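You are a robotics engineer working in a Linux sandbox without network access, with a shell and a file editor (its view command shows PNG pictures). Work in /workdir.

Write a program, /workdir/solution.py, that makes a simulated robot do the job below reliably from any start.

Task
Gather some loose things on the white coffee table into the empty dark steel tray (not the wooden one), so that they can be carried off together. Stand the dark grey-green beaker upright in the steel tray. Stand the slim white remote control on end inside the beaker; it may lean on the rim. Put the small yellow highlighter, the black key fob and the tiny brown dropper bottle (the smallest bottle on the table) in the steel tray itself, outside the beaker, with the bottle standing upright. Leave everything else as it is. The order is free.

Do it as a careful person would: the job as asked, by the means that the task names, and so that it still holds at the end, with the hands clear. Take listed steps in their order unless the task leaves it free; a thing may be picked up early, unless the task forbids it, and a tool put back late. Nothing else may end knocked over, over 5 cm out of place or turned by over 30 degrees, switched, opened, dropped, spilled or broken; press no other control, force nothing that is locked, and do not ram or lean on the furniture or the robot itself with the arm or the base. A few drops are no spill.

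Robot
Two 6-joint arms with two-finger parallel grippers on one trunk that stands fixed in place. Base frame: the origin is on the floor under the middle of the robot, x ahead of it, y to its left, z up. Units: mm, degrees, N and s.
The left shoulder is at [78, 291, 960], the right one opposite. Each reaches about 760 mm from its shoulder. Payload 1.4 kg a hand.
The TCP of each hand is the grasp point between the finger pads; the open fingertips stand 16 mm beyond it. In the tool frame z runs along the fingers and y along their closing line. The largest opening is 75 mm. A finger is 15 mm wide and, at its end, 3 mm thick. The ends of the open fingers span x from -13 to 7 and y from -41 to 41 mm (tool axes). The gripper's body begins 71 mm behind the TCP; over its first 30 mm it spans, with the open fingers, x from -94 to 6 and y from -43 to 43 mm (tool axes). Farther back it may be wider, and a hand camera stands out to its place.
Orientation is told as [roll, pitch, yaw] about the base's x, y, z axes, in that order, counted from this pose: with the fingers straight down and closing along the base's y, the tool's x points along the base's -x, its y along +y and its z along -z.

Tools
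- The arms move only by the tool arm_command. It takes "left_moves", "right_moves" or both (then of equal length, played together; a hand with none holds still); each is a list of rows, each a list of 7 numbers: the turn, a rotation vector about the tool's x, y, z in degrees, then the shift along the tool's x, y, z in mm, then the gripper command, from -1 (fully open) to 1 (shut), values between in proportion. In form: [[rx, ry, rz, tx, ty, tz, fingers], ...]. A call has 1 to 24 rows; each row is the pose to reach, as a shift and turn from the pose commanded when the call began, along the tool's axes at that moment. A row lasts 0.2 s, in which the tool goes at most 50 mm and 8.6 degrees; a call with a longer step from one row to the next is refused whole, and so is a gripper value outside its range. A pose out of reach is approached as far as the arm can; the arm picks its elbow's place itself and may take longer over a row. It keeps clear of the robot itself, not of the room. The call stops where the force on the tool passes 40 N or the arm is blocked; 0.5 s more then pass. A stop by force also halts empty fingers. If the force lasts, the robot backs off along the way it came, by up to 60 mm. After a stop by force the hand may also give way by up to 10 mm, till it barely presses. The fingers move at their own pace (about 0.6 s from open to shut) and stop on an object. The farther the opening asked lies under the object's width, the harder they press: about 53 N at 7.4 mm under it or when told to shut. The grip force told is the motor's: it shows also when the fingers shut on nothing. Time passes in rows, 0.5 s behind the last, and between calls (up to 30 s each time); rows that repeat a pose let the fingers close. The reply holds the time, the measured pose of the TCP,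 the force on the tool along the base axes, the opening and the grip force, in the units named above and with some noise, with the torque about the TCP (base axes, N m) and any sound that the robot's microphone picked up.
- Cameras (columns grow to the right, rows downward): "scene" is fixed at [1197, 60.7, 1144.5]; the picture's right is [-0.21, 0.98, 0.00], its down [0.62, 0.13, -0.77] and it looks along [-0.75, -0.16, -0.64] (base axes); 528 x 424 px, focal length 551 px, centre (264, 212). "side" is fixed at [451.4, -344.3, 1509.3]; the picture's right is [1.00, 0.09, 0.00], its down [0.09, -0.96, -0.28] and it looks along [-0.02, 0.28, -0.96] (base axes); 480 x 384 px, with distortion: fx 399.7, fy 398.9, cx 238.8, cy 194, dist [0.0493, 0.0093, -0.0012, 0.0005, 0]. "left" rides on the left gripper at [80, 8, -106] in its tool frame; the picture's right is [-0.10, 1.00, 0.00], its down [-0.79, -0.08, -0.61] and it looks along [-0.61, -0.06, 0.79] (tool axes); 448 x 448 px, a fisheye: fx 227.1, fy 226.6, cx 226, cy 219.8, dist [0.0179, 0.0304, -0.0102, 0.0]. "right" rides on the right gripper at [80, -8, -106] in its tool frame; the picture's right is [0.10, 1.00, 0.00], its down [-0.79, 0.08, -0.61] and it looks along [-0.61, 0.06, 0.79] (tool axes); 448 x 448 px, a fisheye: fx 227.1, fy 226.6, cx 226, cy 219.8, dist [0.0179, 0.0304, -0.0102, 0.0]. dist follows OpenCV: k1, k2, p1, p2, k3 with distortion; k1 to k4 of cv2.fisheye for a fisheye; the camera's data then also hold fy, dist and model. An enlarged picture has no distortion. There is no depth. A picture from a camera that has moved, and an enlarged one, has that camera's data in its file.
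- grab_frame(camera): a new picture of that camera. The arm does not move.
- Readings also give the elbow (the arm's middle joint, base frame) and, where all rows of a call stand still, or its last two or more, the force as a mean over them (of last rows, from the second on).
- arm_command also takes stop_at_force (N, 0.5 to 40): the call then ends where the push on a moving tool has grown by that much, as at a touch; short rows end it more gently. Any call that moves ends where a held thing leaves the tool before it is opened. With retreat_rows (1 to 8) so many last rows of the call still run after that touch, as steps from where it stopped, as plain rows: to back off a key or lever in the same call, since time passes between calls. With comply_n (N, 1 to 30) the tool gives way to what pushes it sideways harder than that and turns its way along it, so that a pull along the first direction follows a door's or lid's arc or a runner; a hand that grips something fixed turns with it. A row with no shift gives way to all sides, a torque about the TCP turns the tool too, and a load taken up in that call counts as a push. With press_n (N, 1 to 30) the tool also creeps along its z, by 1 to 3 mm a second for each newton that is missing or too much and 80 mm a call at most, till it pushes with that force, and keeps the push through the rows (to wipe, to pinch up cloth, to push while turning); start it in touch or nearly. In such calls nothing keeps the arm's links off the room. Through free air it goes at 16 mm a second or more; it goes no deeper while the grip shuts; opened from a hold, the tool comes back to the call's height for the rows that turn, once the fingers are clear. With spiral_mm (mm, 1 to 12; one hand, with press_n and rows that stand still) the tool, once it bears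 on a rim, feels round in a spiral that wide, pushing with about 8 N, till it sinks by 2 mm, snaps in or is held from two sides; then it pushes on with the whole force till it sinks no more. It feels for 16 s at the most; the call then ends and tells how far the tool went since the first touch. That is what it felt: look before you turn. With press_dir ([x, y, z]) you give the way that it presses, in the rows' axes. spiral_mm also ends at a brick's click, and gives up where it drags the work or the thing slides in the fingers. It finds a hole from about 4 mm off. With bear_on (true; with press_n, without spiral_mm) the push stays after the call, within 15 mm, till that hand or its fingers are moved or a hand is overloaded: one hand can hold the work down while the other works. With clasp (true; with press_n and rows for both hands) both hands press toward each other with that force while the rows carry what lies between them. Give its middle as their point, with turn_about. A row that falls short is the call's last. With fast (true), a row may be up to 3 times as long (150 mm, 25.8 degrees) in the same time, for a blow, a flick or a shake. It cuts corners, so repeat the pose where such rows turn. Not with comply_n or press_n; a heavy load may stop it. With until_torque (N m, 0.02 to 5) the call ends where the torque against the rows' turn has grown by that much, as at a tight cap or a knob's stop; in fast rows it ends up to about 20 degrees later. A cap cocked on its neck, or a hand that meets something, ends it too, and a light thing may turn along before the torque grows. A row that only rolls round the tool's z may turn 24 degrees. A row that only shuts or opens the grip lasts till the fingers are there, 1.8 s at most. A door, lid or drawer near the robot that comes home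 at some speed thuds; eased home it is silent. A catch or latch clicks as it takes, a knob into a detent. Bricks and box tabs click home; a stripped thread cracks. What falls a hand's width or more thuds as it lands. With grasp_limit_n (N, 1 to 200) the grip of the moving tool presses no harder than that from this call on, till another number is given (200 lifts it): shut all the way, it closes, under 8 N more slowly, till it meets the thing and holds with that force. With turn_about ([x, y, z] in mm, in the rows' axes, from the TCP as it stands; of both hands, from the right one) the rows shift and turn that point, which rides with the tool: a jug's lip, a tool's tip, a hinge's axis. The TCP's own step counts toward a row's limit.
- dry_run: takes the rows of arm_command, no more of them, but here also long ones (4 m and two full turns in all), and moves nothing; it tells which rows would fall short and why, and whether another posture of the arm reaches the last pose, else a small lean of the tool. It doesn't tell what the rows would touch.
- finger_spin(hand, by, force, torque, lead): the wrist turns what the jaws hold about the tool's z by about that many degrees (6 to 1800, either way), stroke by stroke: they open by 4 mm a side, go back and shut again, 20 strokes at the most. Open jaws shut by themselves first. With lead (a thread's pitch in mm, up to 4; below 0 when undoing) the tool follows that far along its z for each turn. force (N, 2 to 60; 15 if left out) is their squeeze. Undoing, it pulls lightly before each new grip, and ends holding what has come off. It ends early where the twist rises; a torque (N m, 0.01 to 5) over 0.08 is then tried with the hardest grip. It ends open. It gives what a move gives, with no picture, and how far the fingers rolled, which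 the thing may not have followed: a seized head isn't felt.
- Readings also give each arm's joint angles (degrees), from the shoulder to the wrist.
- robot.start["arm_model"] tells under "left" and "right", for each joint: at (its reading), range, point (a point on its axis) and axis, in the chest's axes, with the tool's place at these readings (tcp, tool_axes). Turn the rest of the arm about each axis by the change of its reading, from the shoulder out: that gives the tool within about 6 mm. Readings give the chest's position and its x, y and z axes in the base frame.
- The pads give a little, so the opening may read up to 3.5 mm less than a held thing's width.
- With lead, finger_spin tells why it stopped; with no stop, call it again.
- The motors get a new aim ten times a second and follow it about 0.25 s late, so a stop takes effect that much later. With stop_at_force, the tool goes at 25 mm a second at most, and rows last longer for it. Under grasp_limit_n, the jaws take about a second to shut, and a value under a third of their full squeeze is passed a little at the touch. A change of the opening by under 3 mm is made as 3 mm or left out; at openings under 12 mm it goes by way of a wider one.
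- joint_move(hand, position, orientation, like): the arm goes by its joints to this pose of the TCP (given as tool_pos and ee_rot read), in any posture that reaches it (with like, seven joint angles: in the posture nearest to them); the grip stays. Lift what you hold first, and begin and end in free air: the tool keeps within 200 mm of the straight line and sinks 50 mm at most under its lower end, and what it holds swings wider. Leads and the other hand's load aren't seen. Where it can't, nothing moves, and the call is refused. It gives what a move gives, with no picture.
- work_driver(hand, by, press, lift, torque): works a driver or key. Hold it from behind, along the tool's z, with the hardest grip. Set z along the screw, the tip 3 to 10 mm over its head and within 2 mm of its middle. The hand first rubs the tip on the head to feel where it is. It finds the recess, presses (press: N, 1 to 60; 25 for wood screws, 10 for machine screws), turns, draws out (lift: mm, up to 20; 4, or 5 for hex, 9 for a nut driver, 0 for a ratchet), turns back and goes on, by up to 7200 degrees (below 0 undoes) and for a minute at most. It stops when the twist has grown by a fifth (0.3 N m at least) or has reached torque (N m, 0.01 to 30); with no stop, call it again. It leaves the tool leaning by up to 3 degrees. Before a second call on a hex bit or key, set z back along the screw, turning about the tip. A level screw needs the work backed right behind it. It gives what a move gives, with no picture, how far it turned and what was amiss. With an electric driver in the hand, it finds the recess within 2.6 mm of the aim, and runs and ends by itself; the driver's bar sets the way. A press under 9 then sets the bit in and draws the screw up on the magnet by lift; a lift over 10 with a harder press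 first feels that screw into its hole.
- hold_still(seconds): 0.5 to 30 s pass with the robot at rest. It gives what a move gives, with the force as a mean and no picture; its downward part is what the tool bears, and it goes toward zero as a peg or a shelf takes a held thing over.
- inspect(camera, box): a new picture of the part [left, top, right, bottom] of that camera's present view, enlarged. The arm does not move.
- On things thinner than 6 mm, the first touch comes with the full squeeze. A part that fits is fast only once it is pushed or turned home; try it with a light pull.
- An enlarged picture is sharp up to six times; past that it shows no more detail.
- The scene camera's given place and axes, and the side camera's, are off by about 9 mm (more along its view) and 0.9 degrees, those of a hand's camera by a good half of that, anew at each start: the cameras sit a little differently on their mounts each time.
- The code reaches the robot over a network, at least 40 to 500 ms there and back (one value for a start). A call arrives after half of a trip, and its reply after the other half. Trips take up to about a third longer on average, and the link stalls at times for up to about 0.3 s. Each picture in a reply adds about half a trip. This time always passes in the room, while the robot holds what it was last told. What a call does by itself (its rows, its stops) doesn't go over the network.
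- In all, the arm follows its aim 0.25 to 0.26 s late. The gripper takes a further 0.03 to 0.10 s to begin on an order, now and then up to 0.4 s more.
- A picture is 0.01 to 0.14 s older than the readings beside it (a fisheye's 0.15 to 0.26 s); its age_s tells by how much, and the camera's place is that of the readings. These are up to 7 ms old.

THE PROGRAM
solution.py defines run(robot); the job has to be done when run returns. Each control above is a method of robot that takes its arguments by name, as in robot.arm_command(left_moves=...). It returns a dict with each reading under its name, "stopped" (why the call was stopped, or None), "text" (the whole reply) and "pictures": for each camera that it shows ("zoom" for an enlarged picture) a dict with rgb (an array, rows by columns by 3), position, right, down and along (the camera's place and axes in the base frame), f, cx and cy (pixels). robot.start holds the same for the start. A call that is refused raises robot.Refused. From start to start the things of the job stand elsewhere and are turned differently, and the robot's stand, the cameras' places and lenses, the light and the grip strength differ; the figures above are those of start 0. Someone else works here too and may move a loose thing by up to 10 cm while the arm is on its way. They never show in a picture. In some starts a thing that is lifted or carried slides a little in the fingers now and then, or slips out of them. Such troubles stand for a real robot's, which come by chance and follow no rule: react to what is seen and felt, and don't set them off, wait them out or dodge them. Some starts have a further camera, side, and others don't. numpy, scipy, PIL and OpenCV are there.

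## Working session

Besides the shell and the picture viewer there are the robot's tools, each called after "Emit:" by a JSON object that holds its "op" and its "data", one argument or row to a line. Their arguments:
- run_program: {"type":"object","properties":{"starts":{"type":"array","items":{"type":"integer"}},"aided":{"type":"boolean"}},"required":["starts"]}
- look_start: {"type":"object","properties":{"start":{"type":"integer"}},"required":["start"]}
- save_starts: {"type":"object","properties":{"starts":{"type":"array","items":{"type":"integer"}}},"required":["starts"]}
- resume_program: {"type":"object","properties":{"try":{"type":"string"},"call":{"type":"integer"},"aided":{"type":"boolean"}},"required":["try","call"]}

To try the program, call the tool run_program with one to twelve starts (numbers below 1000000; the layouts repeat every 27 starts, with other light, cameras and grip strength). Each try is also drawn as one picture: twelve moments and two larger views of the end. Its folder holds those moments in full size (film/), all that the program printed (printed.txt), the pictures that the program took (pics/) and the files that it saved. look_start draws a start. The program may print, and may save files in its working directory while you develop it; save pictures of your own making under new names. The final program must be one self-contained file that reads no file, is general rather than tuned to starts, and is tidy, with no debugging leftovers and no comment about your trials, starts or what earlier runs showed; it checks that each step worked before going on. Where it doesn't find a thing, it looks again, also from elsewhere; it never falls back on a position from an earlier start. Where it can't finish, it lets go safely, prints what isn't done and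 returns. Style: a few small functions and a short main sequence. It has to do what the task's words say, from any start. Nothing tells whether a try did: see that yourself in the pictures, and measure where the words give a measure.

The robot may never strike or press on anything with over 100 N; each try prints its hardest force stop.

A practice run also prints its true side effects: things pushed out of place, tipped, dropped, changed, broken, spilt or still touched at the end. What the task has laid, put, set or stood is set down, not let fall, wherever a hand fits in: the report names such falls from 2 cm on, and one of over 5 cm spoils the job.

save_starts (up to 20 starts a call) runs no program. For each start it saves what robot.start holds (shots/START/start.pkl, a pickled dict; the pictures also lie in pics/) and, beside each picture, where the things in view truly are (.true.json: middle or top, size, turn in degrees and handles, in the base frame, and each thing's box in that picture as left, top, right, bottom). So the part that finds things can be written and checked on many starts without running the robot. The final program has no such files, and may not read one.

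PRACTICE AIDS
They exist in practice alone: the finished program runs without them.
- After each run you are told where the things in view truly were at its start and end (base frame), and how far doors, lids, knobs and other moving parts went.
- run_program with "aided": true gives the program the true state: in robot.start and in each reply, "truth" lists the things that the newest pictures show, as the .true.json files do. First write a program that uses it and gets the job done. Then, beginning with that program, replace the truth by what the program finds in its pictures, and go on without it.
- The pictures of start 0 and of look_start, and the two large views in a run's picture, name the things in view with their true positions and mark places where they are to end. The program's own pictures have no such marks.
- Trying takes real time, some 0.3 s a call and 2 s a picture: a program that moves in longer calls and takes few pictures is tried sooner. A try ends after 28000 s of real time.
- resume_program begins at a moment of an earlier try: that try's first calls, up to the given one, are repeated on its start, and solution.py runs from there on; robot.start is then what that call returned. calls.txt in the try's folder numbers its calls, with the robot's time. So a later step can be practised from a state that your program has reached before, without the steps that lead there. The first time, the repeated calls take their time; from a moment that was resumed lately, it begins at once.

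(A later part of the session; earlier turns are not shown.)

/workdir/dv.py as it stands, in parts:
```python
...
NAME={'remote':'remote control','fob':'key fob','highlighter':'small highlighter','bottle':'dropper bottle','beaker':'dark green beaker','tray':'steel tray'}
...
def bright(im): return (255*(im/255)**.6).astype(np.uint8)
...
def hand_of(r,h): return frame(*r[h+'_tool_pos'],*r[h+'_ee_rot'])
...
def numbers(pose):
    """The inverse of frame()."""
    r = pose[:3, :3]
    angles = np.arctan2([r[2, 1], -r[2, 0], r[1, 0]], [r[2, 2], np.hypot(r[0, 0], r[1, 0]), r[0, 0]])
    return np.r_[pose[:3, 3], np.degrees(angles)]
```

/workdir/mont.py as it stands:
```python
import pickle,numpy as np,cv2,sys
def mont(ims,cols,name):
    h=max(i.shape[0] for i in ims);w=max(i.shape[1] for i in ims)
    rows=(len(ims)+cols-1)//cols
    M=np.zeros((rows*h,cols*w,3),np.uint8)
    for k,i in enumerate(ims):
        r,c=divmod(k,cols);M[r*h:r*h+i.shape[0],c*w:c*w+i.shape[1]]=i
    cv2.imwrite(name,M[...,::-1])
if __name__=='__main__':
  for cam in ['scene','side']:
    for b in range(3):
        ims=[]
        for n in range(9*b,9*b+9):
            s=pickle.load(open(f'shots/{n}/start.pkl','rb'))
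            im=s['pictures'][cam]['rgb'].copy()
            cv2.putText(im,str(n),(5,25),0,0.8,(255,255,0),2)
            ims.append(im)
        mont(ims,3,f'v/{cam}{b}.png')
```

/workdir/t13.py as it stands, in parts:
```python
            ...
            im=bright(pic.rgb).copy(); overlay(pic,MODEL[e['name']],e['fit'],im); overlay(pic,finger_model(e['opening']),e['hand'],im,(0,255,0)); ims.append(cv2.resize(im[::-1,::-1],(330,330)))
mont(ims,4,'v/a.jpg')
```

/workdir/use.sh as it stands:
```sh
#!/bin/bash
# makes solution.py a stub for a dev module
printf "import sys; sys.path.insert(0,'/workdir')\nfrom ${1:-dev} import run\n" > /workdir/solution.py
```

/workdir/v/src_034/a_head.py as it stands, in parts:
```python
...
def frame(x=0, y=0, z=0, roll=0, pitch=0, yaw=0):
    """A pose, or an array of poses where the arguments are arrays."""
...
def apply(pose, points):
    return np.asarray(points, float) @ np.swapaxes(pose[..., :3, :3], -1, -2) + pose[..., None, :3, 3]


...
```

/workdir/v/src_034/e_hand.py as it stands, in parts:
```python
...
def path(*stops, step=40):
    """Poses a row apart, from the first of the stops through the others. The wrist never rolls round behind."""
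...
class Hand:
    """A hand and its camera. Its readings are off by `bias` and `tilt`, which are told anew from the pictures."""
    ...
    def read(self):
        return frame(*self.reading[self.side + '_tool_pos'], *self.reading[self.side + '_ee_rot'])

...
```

```bash
cd /workdir && tail -2 runs/026_start150/calls.txt; cat > solution.py <<'E'
def run(robot):
    robot.hold_still(seconds=1)
E
```

```text
368 442.1 s hold_still
369 442.2 s inspect
```

Emit:
{"op": "resume_program", "data": {
  "try": "026_start150",
  "call": 186
}}

```text
start 150: the program ran to its end; ended at 237 s after 1 calls; force stops 0; side effects: none; picture: runs/036_start150/film.png
truly, at the start (base frame, mm): dark green beaker middle [577.0, -373.0, 479.0], turned -163.0 degrees; steel tray top [496.0, -54.0, 427.0], turned -92.0 degrees; remote control middle [402.0, -272.0, 433.0], turned 41.0 degrees; tea cup top [577.0, -373.0, 430.0], turned -163.0 degrees; small highlighter middle [427.0, 210.0, 431.0], turned 120.0 degrees; key fob middle [636.0, 159.0, 432.0], turned -86.0 degrees; dropper bottle middle [330.0, 190.0, 459.0], turned -90.0 degrees; tall red tea tin lid middle [417.0, 385.0, 667.0], turned -92.0 degrees; lid middle [330.0, 190.0, 488.0], turned -90.0 degrees; tall red tea tin middle [417.0, 385.0, 569.0], turned -92.0 degrees; round red tea caddy lid middle [586.0, 374.0, 634.0], turned -90.0 degrees; orange tea tin lid middle [414.0, 479.0, 630.0], turned -92.0 degrees; round red tea caddy middle [586.0, 374.0, 548.0], turned -90.0 degrees; slim red tea caddy lid middle [539.0, 461.0, 614.0], turned -90.0 degrees; steel tray middle [496.0, -54.0, 449.0], turned -92.0 degrees; orange tea tin middle [414.0, 479.0, 548.0], turned -92.0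 degrees
truly, at the end (base frame, mm): dark green beaker middle [577.0, -373.0, 479.0], turned -163.0 degrees; steel tray top [496.0, -54.0, 427.0], turned -92.0 degrees; remote control middle [402.0, -272.0, 433.0], turned 41.0 degrees; tea cup top [577.0, -373.0, 430.0], turned -163.0 degrees; small highlighter middle [396.0, -24.0, 435.0], turned 18.0 degrees; key fob middle [403.0, 38.0, 436.0], turned -17.0 degrees; dropper bottle middle [488.0, 10.0, 463.0], turned -92.0 degrees; tall red tea tin lid middle [417.0, 385.0, 667.0], turned -92.0 degrees; orange tea tin lid middle [414.0, 479.0, 630.0], turned -92.0 degrees; tall red tea tin middle [417.0, 385.0, 569.0], turned -92.0 degrees; round red tea caddy lid middle [586.0, 374.0, 634.0], turned -90.0 degrees; slim red tea caddy lid middle [539.0, 461.0, 614.0], turned -90.0 degrees; orange tea tin middle [414.0, 479.0, 548.0], turned -92.0 degrees; round red tea caddy middle [586.0, 374.0, 548.0], turned -90.0 degrees; slim red tea caddy middle [539.0, 461.0, 537.0], turned -90.0 degrees; pack of plasters middle [381.0, 578.0, 511.0], turned -86.0 degrees
```

Emit:
{"op": "resume_program", "data": {
  "try": "026_start136",
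  "call": 184
}}

```text
start 136: the program ran to its end; ended at 230 s after 1 calls; force stops 0; side effects: none; picture: runs/037_start136/film.png
truly, at the start (base frame, mm): dark green beaker middle [557.0, -343.0, 479.0], turned 148.0 degrees; steel tray top [537.0, -86.0, 427.0], turned 93.0 degrees; remote control middle [365.0, -309.0, 433.0], turned 140.0 degrees; tea cup top [557.0, -343.0, 430.0], turned 148.0 degrees; small highlighter middle [566.0, 172.0, 431.0], turned -50.0 degrees; key fob middle [579.0, 258.0, 432.0], turned 11.0 degrees; dropper bottle middle [330.0, 190.0, 459.0], turned -90.0 degrees; lid middle [330.0, 190.0, 488.0], turned -90.0 degrees; tall red tea tin lid middle [417.0, 385.0, 667.0], turned -92.0 degrees; tall red tea tin middle [417.0, 385.0, 569.0], turned -92.0 degrees; steel tray middle [537.0, -86.0, 449.0], turned 93.0 degrees; round red tea caddy lid middle [586.0, 374.0, 634.0], turned -90.0 degrees; round red tea caddy middle [586.0, 374.0, 548.0], turned -90.0 degrees; orange tea tin lid middle [414.0, 479.0, 630.0], turned -92.0 degrees; slim red tea caddy lid middle [539.0, 461.0, 614.0], turned -90.0 degrees; orange tea tin middle [414.0, 479.0, 548.0], turned -92.0 degrees
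truly, at the end (base frame, mm): dark green beaker middle [535.0, -302.0, 479.0], turned 135.0 degrees; steel tray top [537.0, -86.0, 427.0], turned 93.0 degrees; remote control middle [365.0, -309.0, 433.0], turned 140.0 degrees; tea cup top [535.0, -302.0, 430.0], turned 135.0 degrees; small highlighter middle [429.0, -116.0, 435.0], turned -74.0 degrees; key fob middle [442.0, -53.0, 436.0], turned -77.0 degrees; dropper bottle middle [494.0, -13.0, 463.0], turned -113.0 degrees; tall red tea tin lid middle [417.0, 385.0, 667.0], turned -92.0 degrees; round red tea caddy lid middle [586.0, 374.0, 634.0], turned -90.0 degrees; orange tea tin lid middle [414.0, 479.0, 630.0], turned -92.0 degrees; tall red tea tin middle [417.0, 385.0, 569.0], turned -92.0 degrees; slim red tea caddy lid middle [539.0, 461.0, 614.0], turned -90.0 degrees; lid middle [494.0, -13.0, 492.0], turned -113.0 degrees; round red tea caddy middle [586.0, 374.0, 548.0], turned -90.0 degrees; orange tea tin middle [414.0, 479.0, 548.0], turned -92.0 degrees; steel tray middle [537.0, -86.0, 449.0], turned 93.0 degrees
```

```bash
cd /workdir && sed -n 238,247p runs/035_start281/calls.txt; cat probe.py; cat > p2.py <<'E'
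from dv import *
def run(robot):
    h=Hand(robot,'right') if 'right' in robot.start.get('pictures',{}) else None
    r=robot.hold_still(seconds=.5); ims=[]
    def tell(tag):
        r=robot.grab_frame(camera='right'); ims.append(cv2.resize(bright(r['pictures']['right']['rgb'])[::-1,::-1],(448,448)))
        t=[t for t in r['truth'] if t['name']==NAME['beaker'] and 'centre' in t]
        H=hand_of(r,'right') if 'right_tool_pos' in r else None
        q=robot.hold_still(seconds=.5); H=hand_of(q,'right')
        print(tag,numbers(H),q['right_opening'],q['right_grip_force'],t and (apply(inv(H),[t[0]['centre']])[0],t[0]['foot_top_z']))
        return H
    H=tell('start')
    def go(*stops):
        rows=np.r_[H[None],path(H,*stops)]; steps=inv(rows[0])@rows[1:]
        rr=np.c_[Rotation.from_matrix(steps[:, :3, :3]).as_rotvec(degrees=True), steps[:, :3, 3]]
        rr=np.c_[rr*[-1,1,-1,-1,1,-1],np.ones(len(rr))]
        x=robot.arm_command(right_moves=rr.tolist()); print(len(rr),x['stopped'])
    go(frame(582,-5,640,-5,-42,56)); H=tell('end')
    mont(ims,3,'probe.jpg')
E
./use.sh p2
```

```text
238 313.5 s arm_command
239 314.6 s arm_command
240 316.1 s arm_command
241 317.3 s hold_still
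242 317.5 s inspect
243 321.7 s arm_command
244 324.5 s arm_command
245 325.9 s arm_command
246 327.0 s arm_command
247 327.9 s arm_command
from dv import *
def run(robot):
    r=robot.start; f=open('out.txt','w')
    for s in SIDES: print(s,r[s+'_tool_pos'],r[s+'_ee_rot'],r[s+'_opening'],r[s+'_contact_force'],file=f)
    a=robot.inspect(camera='scene',box=[220,150,440,370]); b=robot.grab_frame(camera='left')
    for t in b.get('truth',[]):
        if t['name'] in NAME.values() and 'centre' in t: print(t['name'],t['centre'],t['yaw'],t['foot_top_z'],file=f)
    mont([cv2.resize(bright(a['pictures']['zoom']['rgb']),(448,448)),bright(b['pictures']['left']['rgb'])[::-1,::-1]],2,'probe.jpg')
```

Emit:
{"op": "resume_program", "data": {
  "try": "035_start281",
  "call": 243,
  "aided": true
}}

```text
start 281: the program ran to its end; ended at 329 s after 6 calls; force stops 0; side effects: tea cup tipped; tea cup was dropped, not set down; picture: runs/038_start281/film.png
truly, at the start (base frame, mm): dark green beaker middle [667.0, -262.0, 479.0], turned -143.0 degrees; steel tray top [540.0, 10.0, 427.0], turned -90.0 degrees; remote control middle [422.0, -292.0, 433.0], turned -172.0 degrees; tea cup top [667.0, -262.0, 430.0], turned -143.0 degrees; small highlighter middle [439.0, 172.0, 431.0], turned 8.0 degrees; key fob middle [592.0, 233.0, 432.0], turned -149.0 degrees; dropper bottle middle [380.0, 240.0, 459.0], turned -90.0 degrees; tall red tea tin lid middle [467.0, 435.0, 667.0], turned -92.0 degrees; lid middle [380.0, 240.0, 488.0], turned -90.0 degrees; tall red tea tin middle [467.0, 435.0, 569.0], turned -92.0 degrees; round red tea caddy lid middle [636.0, 424.0, 634.0], turned -90.0 degrees; orange tea tin lid middle [464.0, 529.0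, 630.0], turned -92.0 degrees; round red tea caddy middle [636.0, 424.0, 548.0], turned -90.0 degrees; slim red tea caddy lid middle [589.0, 512.0, 614.0], turned -90.0 degrees; steel tray middle [540.0, 10.0, 449.0], turned -90.0 degrees; orange tea tin middle [464.0, 529.0, 548.0], turned -92.0 degrees
truly, at the end (base frame, mm): dark green beaker middle [529.0, -25.0, 478.0], turned -119.0 degrees; steel tray top [539.0, 10.0, 427.0], turned -90.0 degrees; remote control middle [422.0, -292.0, 433.0], turned -172.0 degrees; tea cup top [572.0, -48.0, 474.0], turned -119.0 degrees; small highlighter middle [416.0, 10.0, 435.0], turned -98.0 degrees; key fob middle [501.0, -19.0, 436.0], turned 159.0 degrees; dropper bottle middle [531.0, 74.0, 463.0], turned -90.0 degrees; lid middle [531.0, 74.0, 492.0], turned -90.0 degrees; tall red tea tin lid middle [467.0, 435.0, 667.0], turned -92.0 degrees; steel tray middle [539.0, 10.0, 449.0], turned -90.0 degrees; orange tea tin lid middle [464.0, 529.0, 630.0], turned -92.0 degrees; tall red tea tin middle [467.0, 435.0, 569.0], turned -92.0 degrees; round red tea caddy lid middle [636.0, 424.0, 634.0], turned -90.0 degrees; slim red tea caddy lid middle [589.0, 512.0, 614.0], turned -90.0 degrees; orange tea tin middle [464.0, 529.0, 548.0], turned -92.0 degrees; round red tea caddy middle [636.0, 424.0, 548.0], turned -90.0 degrees
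start [ 631.4 -219.2  619.8   -6.7  -38.9   16.3] 5.1 54.9 (array([-36.2, -38.6, -42.1]), [510.0, 627.0])
9 stopped in row 9 (right hand): the held thing left the tool; the commanded pose is now the measured one
end [597.9 -28.8 648.3  -7.2 -42.3  53.1] 0.0 42.5 (array([-143. ,   69.5,  -92.2]), [434.0, 523.0])
```

```bash
cd /workdir && python - <<'E'
s=open('p2.py').read()
s=s.replace("    go(frame(582,-5,640,-5,-42,56)); H=tell('end')\n","""    for k,stop in enumerate(path(H,frame(582,-5,640,-5,-42,56))):
        go(stop); H=tell(k)
""").replace("mont(ims,3","mont(ims,4")
open('p2.py','w').write(s)
E
```

```text
(no output)
```

Emit:
{"op": "resume_program", "data": {
  "try": "035_start281",
  "call": 243,
  "aided": true
}}

```text
start 281: the program ran to its end; ended at 347 s after 30 calls; force stops 0; side effects: tea cup tipped; tea cup was dropped, not set down; picture: runs/039_start281/film.png
truly, at the start (base frame, mm): dark green beaker middle [667.0, -262.0, 479.0], turned -143.0 degrees; steel tray top [540.0, 10.0, 427.0], turned -90.0 degrees; remote control middle [422.0, -292.0, 433.0], turned -172.0 degrees; tea cup top [667.0, -262.0, 430.0], turned -143.0 degrees; small highlighter middle [439.0, 172.0, 431.0], turned 8.0 degrees; key fob middle [592.0, 233.0, 432.0], turned -149.0 degrees; dropper bottle middle [380.0, 240.0, 459.0], turned -90.0 degrees; tall red tea tin lid middle [467.0, 435.0, 667.0], turned -92.0 degrees; lid middle [380.0, 240.0, 488.0], turned -90.0 degrees; tall red tea tin middle [467.0, 435.0, 569.0], turned -92.0 degrees; round red tea caddy lid middle [636.0, 424.0, 634.0], turned -90.0 degrees; orange tea tin lid middle [464.0, 529.0, 630.0], turned -92.0 degrees; round red tea caddy middle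 [636.0, 424.0, 548.0], turned -90.0 degrees; slim red tea caddy lid middle [589.0, 512.0, 614.0], turned -90.0 degrees; steel tray middle [540.0, 10.0, 449.0], turned -90.0 degrees; orange tea tin middle [464.0, 529.0, 548.0], turned -92.0 degrees
truly, at the end (base frame, mm): dark green beaker middle [614.0, 1.0, 464.0], turned -81.0 degrees; steel tray top [539.0, 10.0, 427.0], turned -90.0 degrees; remote control middle [422.0, -292.0, 433.0], turned -172.0 degrees; tea cup top [621.0, -47.0, 460.0], turned -81.0 degrees; small highlighter middle [416.0, 10.0, 435.0], turned -98.0 degrees; key fob middle [501.0, -19.0, 436.0], turned 159.0 degrees; dropper bottle middle [531.0, 74.0, 463.0], turned -90.0 degrees; lid middle [531.0, 74.0, 492.0], turned -90.0 degrees; tall red tea tin lid middle [467.0, 435.0, 667.0], turned -92.0 degrees; steel tray middle [539.0, 10.0, 449.0], turned -90.0 degrees; orange tea tin lid middle [464.0, 529.0, 630.0], turned -92.0 degrees; tall red tea tin middle [467.0, 435.0, 569.0], turned -92.0 degrees; round red tea caddy lid middle [636.0, 424.0, 634.0], turned -90.0 degrees; slim red tea caddy lid middle [589.0, 512.0, 614.0], turned -90.0 degrees; orange tea tin middle [464.0, 529.0, 548.0], turned -92.0 degrees; round red tea caddy middle [636.0, 424.0, 548.0], turned -90.0 degrees
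start [ 631.4 -219.2  619.8   -6.7  -38.9   16.3] 5.1 54.9 (array([-36.2, -38.6, -42.1]), [510.0, 627.0])
1 None
0 [ 624.7 -196.8  617.8   -6.1  -38.2   19.9] 5.1 55.0 (array([-35.7, -38.9, -42.2]), [508.0, 624.0])
2 None
1 [ 618.3 -172.5  622.1   -5.6  -37.5   24.9] 5.1 54.7 (array([-36.8, -40. , -41.6]), [512.0, 627.0])
1 None
2 [ 613.1 -146.8  627.3   -5.7  -37.3   29.3] 4.8 55.0 (array([-34.4, -39.2, -44.9]), [518.0, 630.0])
1 None
3 [ 611.2 -126.4  631.5   -5.3  -37.7   33.5] 4.8 55.2 (array([-35.2, -40.3, -44.3]), [522.0, 633.0])
1 None
4 [609.  -99.4 637.2  -5.3 -38.7  38.5] 0.0 42.5 (array([ -77.4,   76.5, -151. ]), [404.0, 528.0])
1 stopped in row 1 (right hand): the held thing left the tool; the commanded pose is now the measured one
5 [609.4 -98.  637.6  -5.3 -38.7  39. ] 0.0 42.3 (array([ -57.1,   90. , -169.1]), [418.0, 510.0])
2 None
6 [596.6 -51.7 642.6  -4.9 -40.1  46.7] 0.0 42.2 (array([ -76.6,   37.8, -166.4]), [418.0, 510.0])
2 None
7 [587.8 -29.7 637.5  -4.6 -40.7  51.1] 0.0 42.9 (array([ -82.6,   11.6, -157.4]), [418.0, 510.0])
1 None
8 [581.9  -4.7 640.   -4.6 -42.1  55.7] 0.0 42.8 (array([-101.1,  -11.5, -147.3]), [418.0, 510.0])
```

```bash
cd /workdir
cp -r src v/src_035; ./use.sh
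```

```text
(no output)
```

Emit:
{"op": "run_program", "data": {
  "starts": [245,246,247,248,249,250,252,257,258,262,263,265]
}}

```text
start 245: the program ran to its end; ended at 610 s after 431 calls; force stops 0; side effects: none; picture: runs/040_start245/film.png
truly, at the start (base frame, mm): dark green beaker middle [533.0, -295.0, 479.0], turned -57.0 degrees; steel tray top [540.0, 10.0, 427.0], turned -90.0 degrees; remote control middle [382.0, -277.0, 433.0], turned -121.0 degrees; tea cup top [533.0, -295.0, 430.0], turned -57.0 degrees; small highlighter middle [470.0, 229.0, 431.0], turned 76.0 degrees; key fob middle [648.0, 282.0, 432.0], turned 61.0 degrees; dropper bottle middle [380.0, 240.0, 459.0], turned -90.0 degrees; lid middle [380.0, 240.0, 488.0], turned -90.0 degrees; tall red tea tin lid middle [467.0, 435.0, 667.0], turned -92.0 degrees; tall red tea tin middle [467.0, 435.0, 569.0], turned -92.0 degrees; steel tray middle [540.0, 10.0, 449.0], turned -90.0 degrees; round red tea caddy lid middle [636.0, 424.0, 634.0], turned -90.0 degrees; orange tea tin lid middle [464.0, 529.0, 630.0], turned -92.0 degrees; round red tea caddy middle [636.0, 424.0, 548.0], turned -90.0 degrees; slim red tea caddy lid middle [589.0, 512.0, 614.0], turned -90.0 degrees; orange tea tin middle [464.0, 529.0, 548.0], turned -92.0 degrees
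truly, at the end (base frame, mm): dark green beaker middle [564.0, -27.0, 483.0], turned 8.0 degrees; steel tray top [540.0, 10.0, 427.0], turned -90.0 degrees; remote control middle [562.0, -23.0, 501.0], turned -59.0 degrees; tea cup top [564.0, -27.0, 434.0], turned 8.0 degrees; small highlighter middle [417.0, -6.0, 435.0], turned -81.0 degrees; key fob middle [430.0, 58.0, 436.0], turned -40.0 degrees; dropper bottle middle [507.0, 73.0, 463.0], turned -92.0 degrees; tall red tea tin lid middle [467.0, 435.0, 667.0], turned -92.0 degrees; orange tea tin lid middle [464.0, 529.0, 630.0], turned -92.0 degrees; tall red tea tin middle [467.0, 435.0, 569.0], turned -92.0 degrees; round red tea caddy lid middle [636.0, 424.0, 634.0], turned -90.0 degrees; slim red tea caddy lid middle [589.0, 512.0, 614.0], turned -90.0 degrees; orange tea tin middle [464.0, 529.0, 548.0], turned -92.0 degrees; lid middle [507.0, 73.0, 492.0], turned -92.0 degrees; round red tea caddy middle [636.0, 424.0, 548.0], turned -90.0 degrees; slim red tea caddy middle [589.0, 512.0, 537.0], turned -90.0 degrees
the fob did not come to rest as it should
Everything is in the tray.

start 246: the program ran to its end; ended at 585 s after 411 calls; force stops 0; side effects: none; picture: runs/040_start246/film.png
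truly, at the start (base frame, mm): dark green beaker middle [548.0, -248.0, 479.0], turned 153.0 degrees; steel tray top [490.0, 10.0, 427.0], turned -90.0 degrees; remote control middle [327.0, -274.0, 433.0], turned 75.0 degrees; tea cup top [548.0, -248.0, 430.0], turned 153.0 degrees; small highlighter middle [473.0, 293.0, 431.0], turned 143.0 degrees; key fob middle [640.0, 251.0, 432.0], turned 40.0 degrees; dropper bottle middle [330.0, 240.0, 459.0], turned -90.0 degrees; lid middle [330.0, 240.0, 488.0], turned -90.0 degrees; tall red tea tin lid middle [417.0, 435.0, 667.0], turned -92.0 degrees; steel tray middle [490.0, 10.0, 449.0], turned -90.0 degrees; tall red tea tin middle [417.0, 435.0, 569.0], turned -92.0 degrees; round red tea caddy lid middle [586.0, 424.0, 634.0], turned -90.0 degrees; orange tea tin lid middle [414.0, 529.0, 630.0], turned -92.0 degrees; round red tea caddy middle [586.0, 424.0, 548.0], turned -90.0 degrees; slim red tea caddy lid middle [539.0, 512.0, 614.0], turned -90.0 degrees; orange tea tin middle [414.0, 529.0, 548.0], turned -92.0 degrees
truly, at the end (base frame, mm): dark green beaker middle [529.0, -27.0, 483.0], turned 134.0 degrees; steel tray top [488.0, 10.0, 427.0], turned -90.0 degrees; remote control middle [533.0, -29.0, 501.0], turned -27.0 degrees; tea cup top [529.0, -27.0, 434.0], turned 134.0 degrees; small highlighter middle [363.0, 1.0, 435.0], turned 80.0 degrees; key fob middle [421.0, -16.0, 436.0], turned -95.0 degrees; dropper bottle middle [488.0, 69.0, 463.0], turned -92.0 degrees; tall red tea tin lid middle [417.0, 435.0, 667.0], turned -92.0 degrees; orange tea tin lid middle [414.0, 529.0, 630.0], turned -92.0 degrees; round red tea caddy lid middle [586.0, 424.0, 634.0], turned -90.0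 degrees; tall red tea tin middle [417.0, 435.0, 569.0], turned -92.0 degrees; slim red tea caddy lid middle [539.0, 512.0, 614.0], turned -90.0 degrees; orange tea tin middle [414.0, 529.0, 548.0], turned -92.0 degrees; round red tea caddy middle [586.0, 424.0, 548.0], turned -90.0 degrees; slim red tea caddy middle [539.0, 512.0, 537.0], turned -90.0 degrees; lid middle [488.0, 69.0, 492.0], turned -92.0 degrees
the remote is not where it was
Everything is in the tray.

start 247: the program ran to its end; ended at 636 s after 487 calls; force stops 0; side effects: none; picture: runs/040_start247/film.png
truly, at the start (base frame, mm): dark green beaker middle [527.0, -297.0, 479.0], turned 24.0 degrees; steel tray top [492.0, 35.0, 427.0], turned -82.0 degrees; remote control middle [368.0, -192.0, 433.0], turned 175.0 degrees; tea cup top [527.0, -297.0, 430.0], turned 24.0 degrees; small highlighter middle [474.0, 290.0, 431.0], turned -127.0 degrees; key fob middle [605.0, 269.0, 432.0], turned 176.0 degrees; dropper bottle middle [330.0, 240.0, 459.0], turned -90.0 degrees; tall red tea tin lid middle [417.0, 435.0, 667.0], turned -92.0 degrees; lid middle [330.0, 240.0, 488.0], turned -90.0 degrees; tall red tea tin middle [417.0, 435.0, 569.0], turned -92.0 degrees; round red tea caddy lid middle [586.0, 424.0, 634.0], turned -90.0 degrees; orange tea tin lid middle [414.0, 529.0, 630.0], turned -92.0 degrees; steel tray middle [492.0, 35.0, 449.0], turned -82.0 degrees; slim red tea caddy lid middle [539.0, 512.0, 614.0], turned -90.0 degrees; round red tea caddy middle [586.0, 424.0, 548.0], turned -90.0 degrees; orange tea tin middle [414.0, 529.0, 548.0], turned -92.0 degrees
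truly, at the end (base frame, mm): dark green beaker middle [537.0, -4.0, 483.0], turned 20.0 degrees; steel tray top [492.0, 35.0, 427.0], turned -82.0 degrees; remote control middle [540.0, -1.0, 501.0], turned -135.0 degrees; tea cup top [537.0, -4.0, 434.0], turned 20.0 degrees; small highlighter middle [375.0, 0.0, 435.0], turned 109.0 degrees; key fob middle [684.0, 264.0, 432.0], turned 176.0 degrees; dropper bottle middle [484.0, 98.0, 463.0], turned -115.0 degrees; tall red tea tin lid middle [417.0, 435.0, 667.0], turned -92.0 degrees; orange tea tin lid middle [414.0, 529.0, 630.0], turned -92.0 degrees; tall red tea tin middle [417.0, 435.0, 569.0], turned -92.0 degrees; round red tea caddy lid middle [586.0, 424.0, 634.0], turned -90.0 degrees; slim red tea caddy lid middle [539.0, 512.0, 614.0], turned -90.0 degrees; orange tea tin middle [414.0, 529.0, 548.0], turned -92.0 degrees; round red tea caddy middle [586.0, 424.0, 548.0], turned -90.0 degrees; slim red tea caddy middle [539.0, 512.0, 537.0], turned -90.0 degrees; lid middle [484.0, 98.0, 492.0], turned -115.0 degrees
the fob is not in the hand
the right arm was stopped: stopped in row 3 (right hand): the held thing left the tool; the commanded pose is now the measured one
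Not in place: fob

start 248: the program ran to its end; ended at 463 s after 369 calls; force stops 0; side effects: none; picture: runs/040_start248/film.png
truly, at the start (base frame, mm): dark green beaker middle [582.0, -278.0, 479.0], turned 111.0 degrees; steel tray top [490.0, 10.0, 427.0], turned -90.0 degrees; remote control middle [331.0, -319.0, 433.0], turned 57.0 degrees; tea cup top [582.0, -278.0, 430.0], turned 111.0 degrees; small highlighter middle [536.0, 188.0, 431.0], turned 140.0 degrees; key fob middle [582.0, 291.0, 432.0], turned -136.0 degrees; dropper bottle middle [330.0, 240.0, 459.0], turned -90.0 degrees; lid middle [330.0, 240.0, 488.0], turned -90.0 degrees; steel tray middle [490.0, 10.0, 449.0], turned -90.0 degrees; tall red tea tin lid middle [417.0, 435.0, 667.0], turned -92.0 degrees; tall red tea tin middle [417.0, 435.0, 569.0], turned -92.0 degrees; round red tea caddy lid middle [586.0, 424.0, 634.0], turned -90.0 degrees; round red tea caddy middle [586.0, 424.0, 548.0], turned -90.0 degrees; orange tea tin lid middle [414.0, 529.0, 630.0], turned -92.0 degrees; slim red tea caddy lid middle [539.0, 511.0, 614.0], turned -90.0 degrees
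truly, at the end (base frame, mm): dark green beaker middle [539.0, -22.0, 483.0], turned 88.0 degrees; steel tray top [490.0, 10.0, 427.0], turned -90.0 degrees; remote control middle [540.0, -23.0, 501.0], turned -48.0 degrees; tea cup top [539.0, -22.0, 434.0], turned 88.0 degrees; small highlighter middle [366.0, -16.0, 435.0], turned 85.0 degrees; key fob middle [400.0, 60.0, 436.0], turned -179.0 degrees; dropper bottle middle [492.0, 71.0, 463.0], turned -89.0 degrees; tall red tea tin lid middle [417.0, 435.0, 667.0], turned -92.0 degrees; orange tea tin lid middle [414.0, 529.0, 630.0], turned -92.0 degrees; tall red tea tin middle [417.0, 435.0, 569.0], turned -92.0 degrees; round red tea caddy lid middle [586.0, 424.0, 634.0], turned -90.0 degrees; slim red tea caddy lid middle [539.0, 511.0, 614.0], turned -90.0 degrees; orange tea tin middle [414.0, 529.0, 548.0], turned -92.0 degrees; round red tea caddy middle [586.0, 424.0, 548.0], turned -90.0 degrees; lid middle [492.0, 71.0, 492.0], turned -89.0 degrees; slim red tea caddy middle [539.0, 511.0, 537.0], turned -90.0 degrees
Everything is in the tray.

start 249: the program ran to its end; ended at 520 s after 403 calls; force stops 0; side effects: none; picture: runs/040_start249/film.png
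truly, at the start (base frame, mm): dark green beaker middle [616.0, -190.0, 479.0], turned 162.0 degrees; steel tray top [471.0, 73.0, 427.0], turned 94.0 degrees; remote control middle [340.0, -255.0, 433.0], turned -64.0 degrees; tea cup top [616.0, -190.0, 430.0], turned 162.0 degrees; small highlighter middle [492.0, 283.0, 431.0], turned -13.0 degrees; key fob middle [642.0, 326.0, 432.0], turned -2.0 degrees; dropper bottle middle [330.0, 340.0, 459.0], turned -90.0 degrees; lid middle [330.0, 340.0, 488.0], turned -90.0 degrees; tall red tea tin lid middle [417.0, 535.0, 667.0], turned -92.0 degrees; tall red tea tin middle [417.0, 535.0, 569.0], turned -92.0 degrees; steel tray middle [471.0, 73.0, 449.0], turned 94.0 degrees; round red tea caddy lid middle [586.0, 524.0, 634.0], turned -90.0 degrees; orange tea tin lid middle [414.0, 629.0, 630.0], turned -92.0 degrees; round red tea caddy middle [586.0, 524.0, 548.0], turned -90.0 degrees; slim red tea caddy lid middle [539.0, 612.0, 614.0], turned -90.0 degrees; orange tea tin middle [414.0, 629.0, 548.0], turned -92.0 degrees
truly, at the end (base frame, mm): dark green beaker middle [516.0, 45.0, 483.0], turned 172.0 degrees; steel tray top [471.0, 73.0, 427.0], turned 94.0 degrees; remote control middle [519.0, 47.0, 501.0], turned 28.0 degrees; tea cup top [516.0, 45.0, 434.0], turned 172.0 degrees; small highlighter middle [334.0, 58.0, 435.0], turned -90.0 degrees; key fob middle [398.0, 58.0, 436.0], turned -96.0 degrees; dropper bottle middle [469.0, 133.0, 463.0], turned -81.0 degrees; tall red tea tin lid middle [417.0, 535.0, 667.0], turned -92.0 degrees; orange tea tin lid middle [414.0, 629.0, 630.0], turned -92.0 degrees; tall red tea tin middle [417.0, 535.0, 569.0], turned -92.0 degrees; round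 red tea caddy lid middle [586.0, 524.0, 634.0], turned -90.0 degrees; slim red tea caddy lid middle [539.0, 612.0, 614.0], turned -90.0 degrees; orange tea tin middle [414.0, 629.0, 548.0], turned -92.0 degrees; round red tea caddy middle [586.0, 524.0, 548.0], turned -90.0 degrees; lid middle [469.0, 133.0, 492.0], turned -81.0 degrees; slim red tea caddy middle [539.0, 612.0, 537.0], turned -90.0 degrees
Everything is in the tray.

start 250: the program ran to its end; ended at 462 s after 394 calls; force stops 0; side effects: none; picture: runs/040_start250/film.png
truly, at the start (base frame, mm): dark green beaker middle [601.0, -285.0, 479.0], turned 26.0 degrees; steel tray top [532.0, -54.0, 427.0], turned -93.0 degrees; remote control middle [451.0, -315.0, 433.0], turned -113.0 degrees; tea cup top [601.0, -285.0, 430.0], turned 26.0 degrees; small highlighter middle [502.0, 166.0, 431.0], turned 64.0 degrees; key fob middle [621.0, 179.0, 432.0], turned -119.0 degrees; dropper bottle middle [380.0, 190.0, 459.0], turned -90.0 degrees; tall red tea tin lid middle [467.0, 385.0, 667.0], turned -92.0 degrees; lid middle [380.0, 190.0, 488.0], turned -90.0 degrees; tall red tea tin middle [467.0, 385.0, 569.0], turned -92.0 degrees; round red tea caddy lid middle [636.0, 374.0, 634.0], turned -90.0 degrees; orange tea tin lid middle [464.0, 479.0, 630.0], turned -92.0 degrees; steel tray middle [532.0, -54.0, 449.0], turned -93.0 degrees; slim red tea caddy lid middle [589.0, 461.0, 614.0], turned -90.0 degrees; round red tea caddy middle [636.0, 374.0, 548.0], turned -90.0 degrees; orange tea tin middle [464.0, 479.0, 548.0], turned -92.0 degrees
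truly, at the end (base frame, mm): dark green beaker middle [573.0, -105.0, 483.0], turned 1.0 degrees; steel tray top [531.0, -54.0, 427.0], turned -93.0 degrees; remote control middle [577.0, -105.0, 501.0], turned -10.0 degrees; tea cup top [573.0, -105.0, 434.0], turned 1.0 degrees; small highlighter middle [415.0, -51.0, 435.0], turned -83.0 degrees; key fob middle [422.0, 21.0, 436.0], turned -165.0 degrees; dropper bottle middle [505.0, 11.0, 463.0], turned -96.0 degrees; tall red tea tin lid middle [467.0, 385.0, 667.0], turned -92.0 degrees; orange tea tin lid middle [464.0, 479.0, 630.0], turned -92.0 degrees; tall red tea tin middle [467.0, 385.0, 569.0], turned -92.0 degrees; round red tea caddy lid middle [636.0, 374.0, 634.0], turned -90.0 degrees; slim red tea caddy lid middle [589.0, 461.0, 614.0], turned -90.0 degrees; orange tea tin middle [464.0, 479.0, 548.0], turned -92.0 degrees; lid middle [505.0, 11.0, 492.0], turned -96.0 degrees; round red tea caddy middle [636.0, 374.0, 548.0], turned -90.0 degrees; steel tray middle [531.0, -54.0, 449.0], turned -93.0 degrees
Everything is in the tray.

start 252: the program ran to its end; ended at 538 s after 426 calls; force stops 0; side effects: none; picture: runs/040_start252/film.png
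truly, at the start (base frame, mm): dark green beaker middle [507.0, -287.0, 479.0], turned 88.0 degrees; steel tray top [490.0, -90.0, 427.0], turned -90.0 degrees; remote control middle [378.0, -354.0, 433.0], turned 65.0 degrees; tea cup top [507.0, -287.0, 430.0], turned 88.0 degrees; small highlighter middle [445.0, 104.0, 431.0], turned 33.0 degrees; key fob middle [648.0, 141.0, 432.0], turned 11.0 degrees; dropper bottle middle [330.0, 140.0, 459.0], turned -90.0 degrees; tall red tea tin lid middle [417.0, 335.0, 667.0], turned -92.0 degrees; lid middle [330.0, 140.0, 488.0], turned -90.0 degrees; tall red tea tin middle [417.0, 335.0, 569.0], turned -92.0 degrees; round red tea caddy lid middle [586.0, 324.0, 634.0], turned -90.0 degrees; orange tea tin lid middle [414.0, 429.0, 630.0], turned -92.0 degrees; steel tray middle [490.0, -90.0, 449.0], turned -90.0 degrees; round red tea caddy middle [586.0, 324.0, 548.0], turned -90.0 degrees; slim red tea caddy lid middle [539.0, 411.0, 614.0], turned -90.0 degrees; orange tea tin middle [414.0, 429.0, 548.0], turned -92.0 degrees
truly, at the end (base frame, mm): dark green beaker middle [559.0, -105.0, 483.0], turned 72.0 degrees; steel tray top [490.0, -90.0, 427.0], turned -90.0 degrees; remote control middle [562.0, -107.0, 501.0], turned 138.0 degrees; tea cup top [559.0, -105.0, 434.0], turned 72.0 degrees; small highlighter middle [374.0, -71.0, 435.0], turned -77.0 degrees; key fob middle [468.0, -119.0, 436.0], turned -20.0 degrees; dropper bottle middle [462.0, -31.0, 463.0], turned -128.0 degrees; lid middle [462.0, -31.0, 492.0], turned -128.0 degrees; tall red tea tin lid middle [417.0, 335.0, 667.0], turned -92.0 degrees; tall red tea tin middle [417.0, 335.0, 569.0], turned -92.0 degrees; round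 red tea caddy lid middle [586.0, 324.0, 634.0], turned -90.0 degrees; steel tray middle [490.0, -90.0, 449.0], turned -90.0 degrees; orange tea tin lid middle [414.0, 429.0, 630.0], turned -92.0 degrees; round red tea caddy middle [586.0, 324.0, 548.0], turned -90.0 degrees; slim red tea caddy lid middle [539.0, 411.0, 614.0], turned -90.0 degrees
the fob did not come to rest as it should
Everything is in the tray.

start 257: the program ran to its end; ended at 597 s after 491 calls; force stops 0; side effects: none; picture: runs/040_start257/film.png
truly, at the start (base frame, mm): dark green beaker middle [651.0, -245.0, 479.0], turned 157.0 degrees; steel tray top [490.0, -40.0, 427.0], turned -90.0 degrees; remote control middle [504.0, -289.0, 433.0], turned 136.0 degrees; tea cup top [651.0, -245.0, 430.0], turned 157.0 degrees; small highlighter middle [454.0, 222.0, 431.0], turned 126.0 degrees; key fob middle [588.0, 161.0, 432.0], turned 118.0 degrees; dropper bottle middle [330.0, 190.0, 459.0], turned -90.0 degrees; tall red tea tin lid middle [417.0, 385.0, 667.0], turned -92.0 degrees; round red tea caddy lid middle [586.0, 374.0, 634.0], turned -90.0 degrees; tall red tea tin middle [417.0, 385.0, 569.0], turned -92.0 degrees; lid middle [330.0, 190.0, 488.0], turned -90.0 degrees; orange tea tin lid middle [414.0, 479.0, 630.0], turned -92.0 degrees; slim red tea caddy lid middle [539.0, 462.0, 614.0], turned -90.0 degrees; round red tea caddy middle [586.0, 374.0, 548.0], turned -90.0 degrees; steel tray middle [490.0, -40.0, 449.0], turned -90.0 degrees; orange tea tin middle [414.0, 479.0, 548.0], turned -92.0 degrees
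truly, at the end (base frame, mm): dark green beaker middle [562.0, -73.0, 483.0], turned 139.0 degrees; steel tray top [490.0, -40.0, 427.0], turned -90.0 degrees; remote control middle [563.0, -70.0, 501.0], turned 51.0 degrees; tea cup top [562.0, -73.0, 434.0], turned 139.0 degrees; small highlighter middle [391.0, -24.0, 435.0], turned 12.0 degrees; key fob middle [389.0, 42.0, 436.0], turned 21.0 degrees; dropper bottle middle [471.0, 27.0, 463.0], turned -108.0 degrees; tall red tea tin lid middle [417.0, 385.0, 667.0], turned -92.0 degrees; orange tea tin lid middle [414.0, 479.0, 630.0], turned -92.0 degrees; tall red tea tin middle [417.0, 385.0, 569.0], turned -92.0 degrees; round red tea caddy lid middle [586.0, 374.0, 634.0], turned -90.0 degrees; slim red tea caddy lid middle [539.0, 462.0, 614.0], turned -90.0 degrees; orange tea tin middle [414.0, 479.0, 548.0], turned -92.0 degrees; round red tea caddy middle [586.0, 374.0, 548.0], turned -90.0 degrees; lid middle [471.0, 27.0, 492.0], turned -108.0 degrees; slim red tea caddy middle [539.0, 462.0, 537.0], turned -90.0 degrees
the right arm was stopped: stopped in row 4 (right hand): the held thing left the tool; the commanded pose is now the measured one
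Everything is in the tray.

start 258: the program ran to its end; ended at 618 s after 457 calls; force stops 0; side effects: none; picture: runs/040_start258/film.png
truly, at the start (base frame, mm): dark green beaker middle [577.0, -373.0, 479.0], turned -163.0 degrees; steel tray top [496.0, -54.0, 427.0], turned -92.0 degrees; remote control middle [402.0, -272.0, 433.0], turned 41.0 degrees; tea cup top [577.0, -373.0, 430.0], turned -163.0 degrees; small highlighter middle [427.0, 211.0, 431.0], turned 120.0 degrees; key fob middle [636.0, 159.0, 432.0], turned -86.0 degrees; dropper bottle middle [330.0, 190.0, 459.0], turned -90.0 degrees; lid middle [330.0, 190.0, 488.0], turned -90.0 degrees; tall red tea tin lid middle [417.0, 385.0, 667.0], turned -92.0 degrees; tall red tea tin middle [417.0, 385.0, 569.0], turned -92.0 degrees; round red tea caddy lid middle [586.0, 374.0, 634.0], turned -90.0 degrees; orange tea tin lid middle [414.0, 479.0, 630.0], turned -92.0 degrees; steel tray middle [496.0, -54.0, 449.0], turned -92.0 degrees; round red tea caddy middle [586.0, 374.0, 548.0], turned -90.0 degrees; slim red tea caddy lid middle [539.0, 462.0, 614.0], turned -90.0 degrees; orange tea tin middle [414.0, 479.0, 548.0], turned -92.0 degrees
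truly, at the end (base frame, mm): dark green beaker middle [567.0, -85.0, 483.0], turned -91.0 degrees; steel tray top [496.0, -54.0, 427.0], turned -92.0 degrees; remote control middle [564.0, -82.0, 501.0], turned 139.0 degrees; tea cup top [567.0, -85.0, 434.0], turned -91.0 degrees; small highlighter middle [391.0, -27.0, 435.0], turned 18.0 degrees; key fob middle [406.0, -101.0, 436.0], turned 161.0 degrees; dropper bottle middle [487.0, 11.0, 463.0], turned -133.0 degrees; tall red tea tin lid middle [417.0, 385.0, 667.0], turned -92.0 degrees; orange tea tin lid middle [414.0, 479.0, 630.0], turned -92.0 degrees; tall red tea tin middle [417.0, 385.0, 569.0], turned -92.0 degrees; round red tea caddy lid middle [586.0, 374.0, 634.0], turned -90.0 degrees; slim red tea caddy lid middle [539.0, 462.0, 614.0], turned -90.0 degrees; lid middle [487.0, 11.0, 492.0], turned -133.0 degrees; orange tea tin middle [414.0, 479.0, 548.0], turned -92.0 degrees; round red tea caddy middle [586.0, 374.0, 548.0], turned -90.0 degrees; steel tray middle [496.0, -54.0, 449.0], turned -92.0 degrees
Everything is in the tray.

start 262: the program ran to its end; ended at 569 s after 409 calls; force stops 0; side effects: none; picture: runs/040_start262/film.png
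truly, at the start (base frame, mm): dark green beaker middle [528.0, -288.0, 479.0], turned 90.0 degrees; steel tray top [522.0, 28.0, 427.0], turned -91.0 degrees; remote control middle [326.0, -298.0, 433.0], turned 121.0 degrees; tea cup top [528.0, -288.0, 430.0], turned 90.0 degrees; small highlighter middle [394.0, 266.0, 431.0], turned 72.0 degrees; key fob middle [582.0, 266.0, 432.0], turned 132.0 degrees; dropper bottle middle [330.0, 240.0, 459.0], turned -90.0 degrees; lid middle [330.0, 240.0, 488.0], turned -90.0 degrees; tall red tea tin lid middle [417.0, 435.0, 667.0], turned -92.0 degrees; tall red tea tin middle [417.0, 435.0, 569.0], turned -92.0 degrees; round red tea caddy lid middle [586.0, 424.0, 634.0], turned -90.0 degrees; orange tea tin lid middle [414.0, 529.0, 630.0], turned -92.0 degrees; steel tray middle [522.0, 28.0, 449.0], turned -91.0 degrees; round red tea caddy middle [586.0, 424.0, 548.0], turned -90.0 degrees; slim red tea caddy lid middle [539.0, 511.0, 614.0], turned -90.0 degrees; orange tea tin middle [414.0, 529.0, 548.0], turned -92.0 degrees
truly, at the end (base frame, mm): dark green beaker middle [574.0, -29.0, 483.0], turned 86.0 degrees; steel tray top [522.0, 28.0, 427.0], turned -91.0 degrees; remote control middle [578.0, -31.0, 501.0], turned 142.0 degrees; tea cup top [574.0, -29.0, 434.0], turned 86.0 degrees; small highlighter middle [395.0, 56.0, 435.0], turned -101.0 degrees; key fob middle [456.0, 51.0, 436.0], turned 80.0 degrees; dropper bottle middle [532.0, 94.0, 463.0], turned -115.0 degrees; tall red tea tin lid middle [417.0, 435.0, 667.0], turned -92.0 degrees; orange tea tin lid middle [414.0, 529.0, 630.0], turned -92.0 degrees; tall red tea tin middle [417.0, 435.0, 569.0], turned -92.0 degrees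; round red tea caddy lid middle [586.0, 424.0, 634.0], turned -90.0 degrees; slim red tea caddy lid middle [539.0, 511.0, 614.0], turned -90.0 degrees; orange tea tin middle [414.0, 529.0, 548.0], turned -92.0 degrees; round red tea caddy middle [586.0, 424.0, 548.0], turned -90.0 degrees; slim red tea caddy middle [539.0, 511.0, 537.0], turned -90.0 degrees; lid middle [532.0, 94.0, 492.0], turned -115.0 degrees
the highlighter is not where it was
Everything is in the tray.

start 263: the program ran to its end; ended at 690 s after 593 calls; force stops 0; side effects: none; picture: runs/040_start263/film.png
truly, at the start (base frame, mm): dark green beaker middle [637.0, -360.0, 479.0], turned -138.0 degrees; steel tray top [501.0, -103.0, 427.0], turned 91.0 degrees; remote control middle [393.0, -425.0, 433.0], turned -43.0 degrees; tea cup top [637.0, -360.0, 430.0], turned -138.0 degrees; small highlighter middle [427.0, 160.0, 431.0], turned 92.0 degrees; key fob middle [649.0, 181.0, 432.0], turned -33.0 degrees; dropper bottle middle [380.0, 140.0, 459.0], turned -90.0 degrees; lid middle [380.0, 140.0, 488.0], turned -90.0 degrees; tall red tea tin lid middle [467.0, 335.0, 667.0], turned -92.0 degrees; steel tray middle [501.0, -103.0, 449.0], turned 91.0 degrees; tall red tea tin middle [467.0, 335.0, 569.0], turned -92.0 degrees; orange tea tin lid middle [464.0, 429.0, 630.0], turned -92.0 degrees; round red tea caddy lid middle [636.0, 324.0, 634.0], turned -90.0 degrees
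truly, at the end (base frame, mm): dark green beaker middle [569.0, -123.0, 483.0], turned -139.0 degrees; steel tray top [501.0, -103.0, 427.0], turned 91.0 degrees; remote control middle [569.0, -120.0, 501.0], turned -97.0 degrees; tea cup top [569.0, -123.0, 434.0], turned -139.0 degrees; small highlighter middle [392.0, -109.0, 435.0], turned -40.0 degrees; key fob middle [435.0, -59.0, 436.0], turned -39.0 degrees; dropper bottle middle [372.0, -166.0, 463.0], turned -128.0 degrees; tall red tea tin lid middle [467.0, 335.0, 667.0], turned -92.0 degrees; orange tea tin lid middle [464.0, 429.0, 630.0], turned -92.0 degrees; tall red tea tin middle [467.0, 335.0, 569.0], turned -92.0 degrees; lid middle [372.0, -166.0, 492.0], turned -128.0 degrees; round red tea caddy lid middle [636.0, 324.0, 634.0], turned -90.0 degrees; slim red tea caddy lid middle [589.0, 412.0, 614.0], turned -90.0 degrees; orange tea tin middle [464.0, 429.0, 548.0], turned -92.0 degrees; round red tea caddy middle [636.0, 324.0, 548.0], turned -90.0 degrees; steel tray middle [501.0, -103.0, 449.0], turned 91.0 degrees
the highlighter is not where it was
the fob did not come to rest as it should
Everything is in the tray.

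start 265: the program ran to its end; ended at 607 s after 497 calls; force stops 0; side effects: none; picture: runs/040_start265/film.png
truly, at the start (base frame, mm): dark green beaker middle [615.0, -319.0, 479.0], turned 22.0 degrees; steel tray top [495.0, 18.0, 427.0], turned 90.0 degrees; remote control middle [378.0, -308.0, 433.0], turned -101.0 degrees; tea cup top [615.0, -319.0, 430.0], turned 22.0 degrees; small highlighter middle [410.0, 234.0, 431.0], turned -44.0 degrees; key fob middle [641.0, 231.0, 432.0], turned 14.0 degrees; dropper bottle middle [330.0, 190.0, 459.0], turned -90.0 degrees; lid middle [330.0, 190.0, 488.0], turned -90.0 degrees; tall red tea tin lid middle [417.0, 385.0, 667.0], turned -92.0 degrees; steel tray middle [495.0, 18.0, 449.0], turned 90.0 degrees; tall red tea tin middle [417.0, 385.0, 569.0], turned -92.0 degrees; round red tea caddy lid middle [586.0, 374.0, 634.0], turned -90.0 degrees; round red tea caddy middle [586.0, 374.0, 548.0], turned -90.0 degrees; orange tea tin lid middle [414.0, 479.0, 630.0], turned -92.0 degrees; slim red tea caddy lid middle [539.0, 461.0, 614.0], turned -90.0 degrees; orange tea tin middle [414.0, 479.0, 548.0], turned -92.0 degrees
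truly, at the end (base frame, mm): dark green beaker middle [543.0, -27.0, 483.0], turned 85.0 degrees; steel tray top [495.0, 15.0, 427.0], turned 91.0 degrees; remote control middle [549.0, -28.0, 501.0], turned 167.0 degrees; tea cup top [543.0, -27.0, 434.0], turned 85.0 degrees; small highlighter middle [379.0, 3.0, 435.0], turned 61.0 degrees; key fob middle [415.0, 61.0, 436.0], turned -39.0 degrees; dropper bottle middle [481.0, 80.0, 463.0], turned -31.0 degrees; tall red tea tin lid middle [417.0, 385.0, 667.0], turned -92.0 degrees; orange tea tin lid middle [414.0, 479.0, 630.0], turned -92.0 degrees; tall red tea tin middle [417.0, 385.0, 569.0], turned -92.0 degrees; round red tea caddy lid middle [586.0, 374.0, 634.0], turned -90.0 degrees; slim red tea caddy lid middle [539.0, 461.0, 614.0], turned -90.0 degrees; orange tea tin middle [414.0, 479.0, 548.0], turned -92.0 degrees; slim red tea caddy middle [539.0, 461.0, 537.0], turned -90.0 degrees; round red tea caddy middle [586.0, 374.0, 548.0], turned -90.0 degrees; lid middle [481.0, 80.0, 492.0], turned -31.0 degrees
truly, parts that move: coffee table drawer slides from 0 (shut) to 320 (open) mm: 0 at the start, 0 to 0 on the way, 0 at the end
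the bottle does not sit in the hand as it should
the fob did not come to rest as it should
Everything is in the tray.
```

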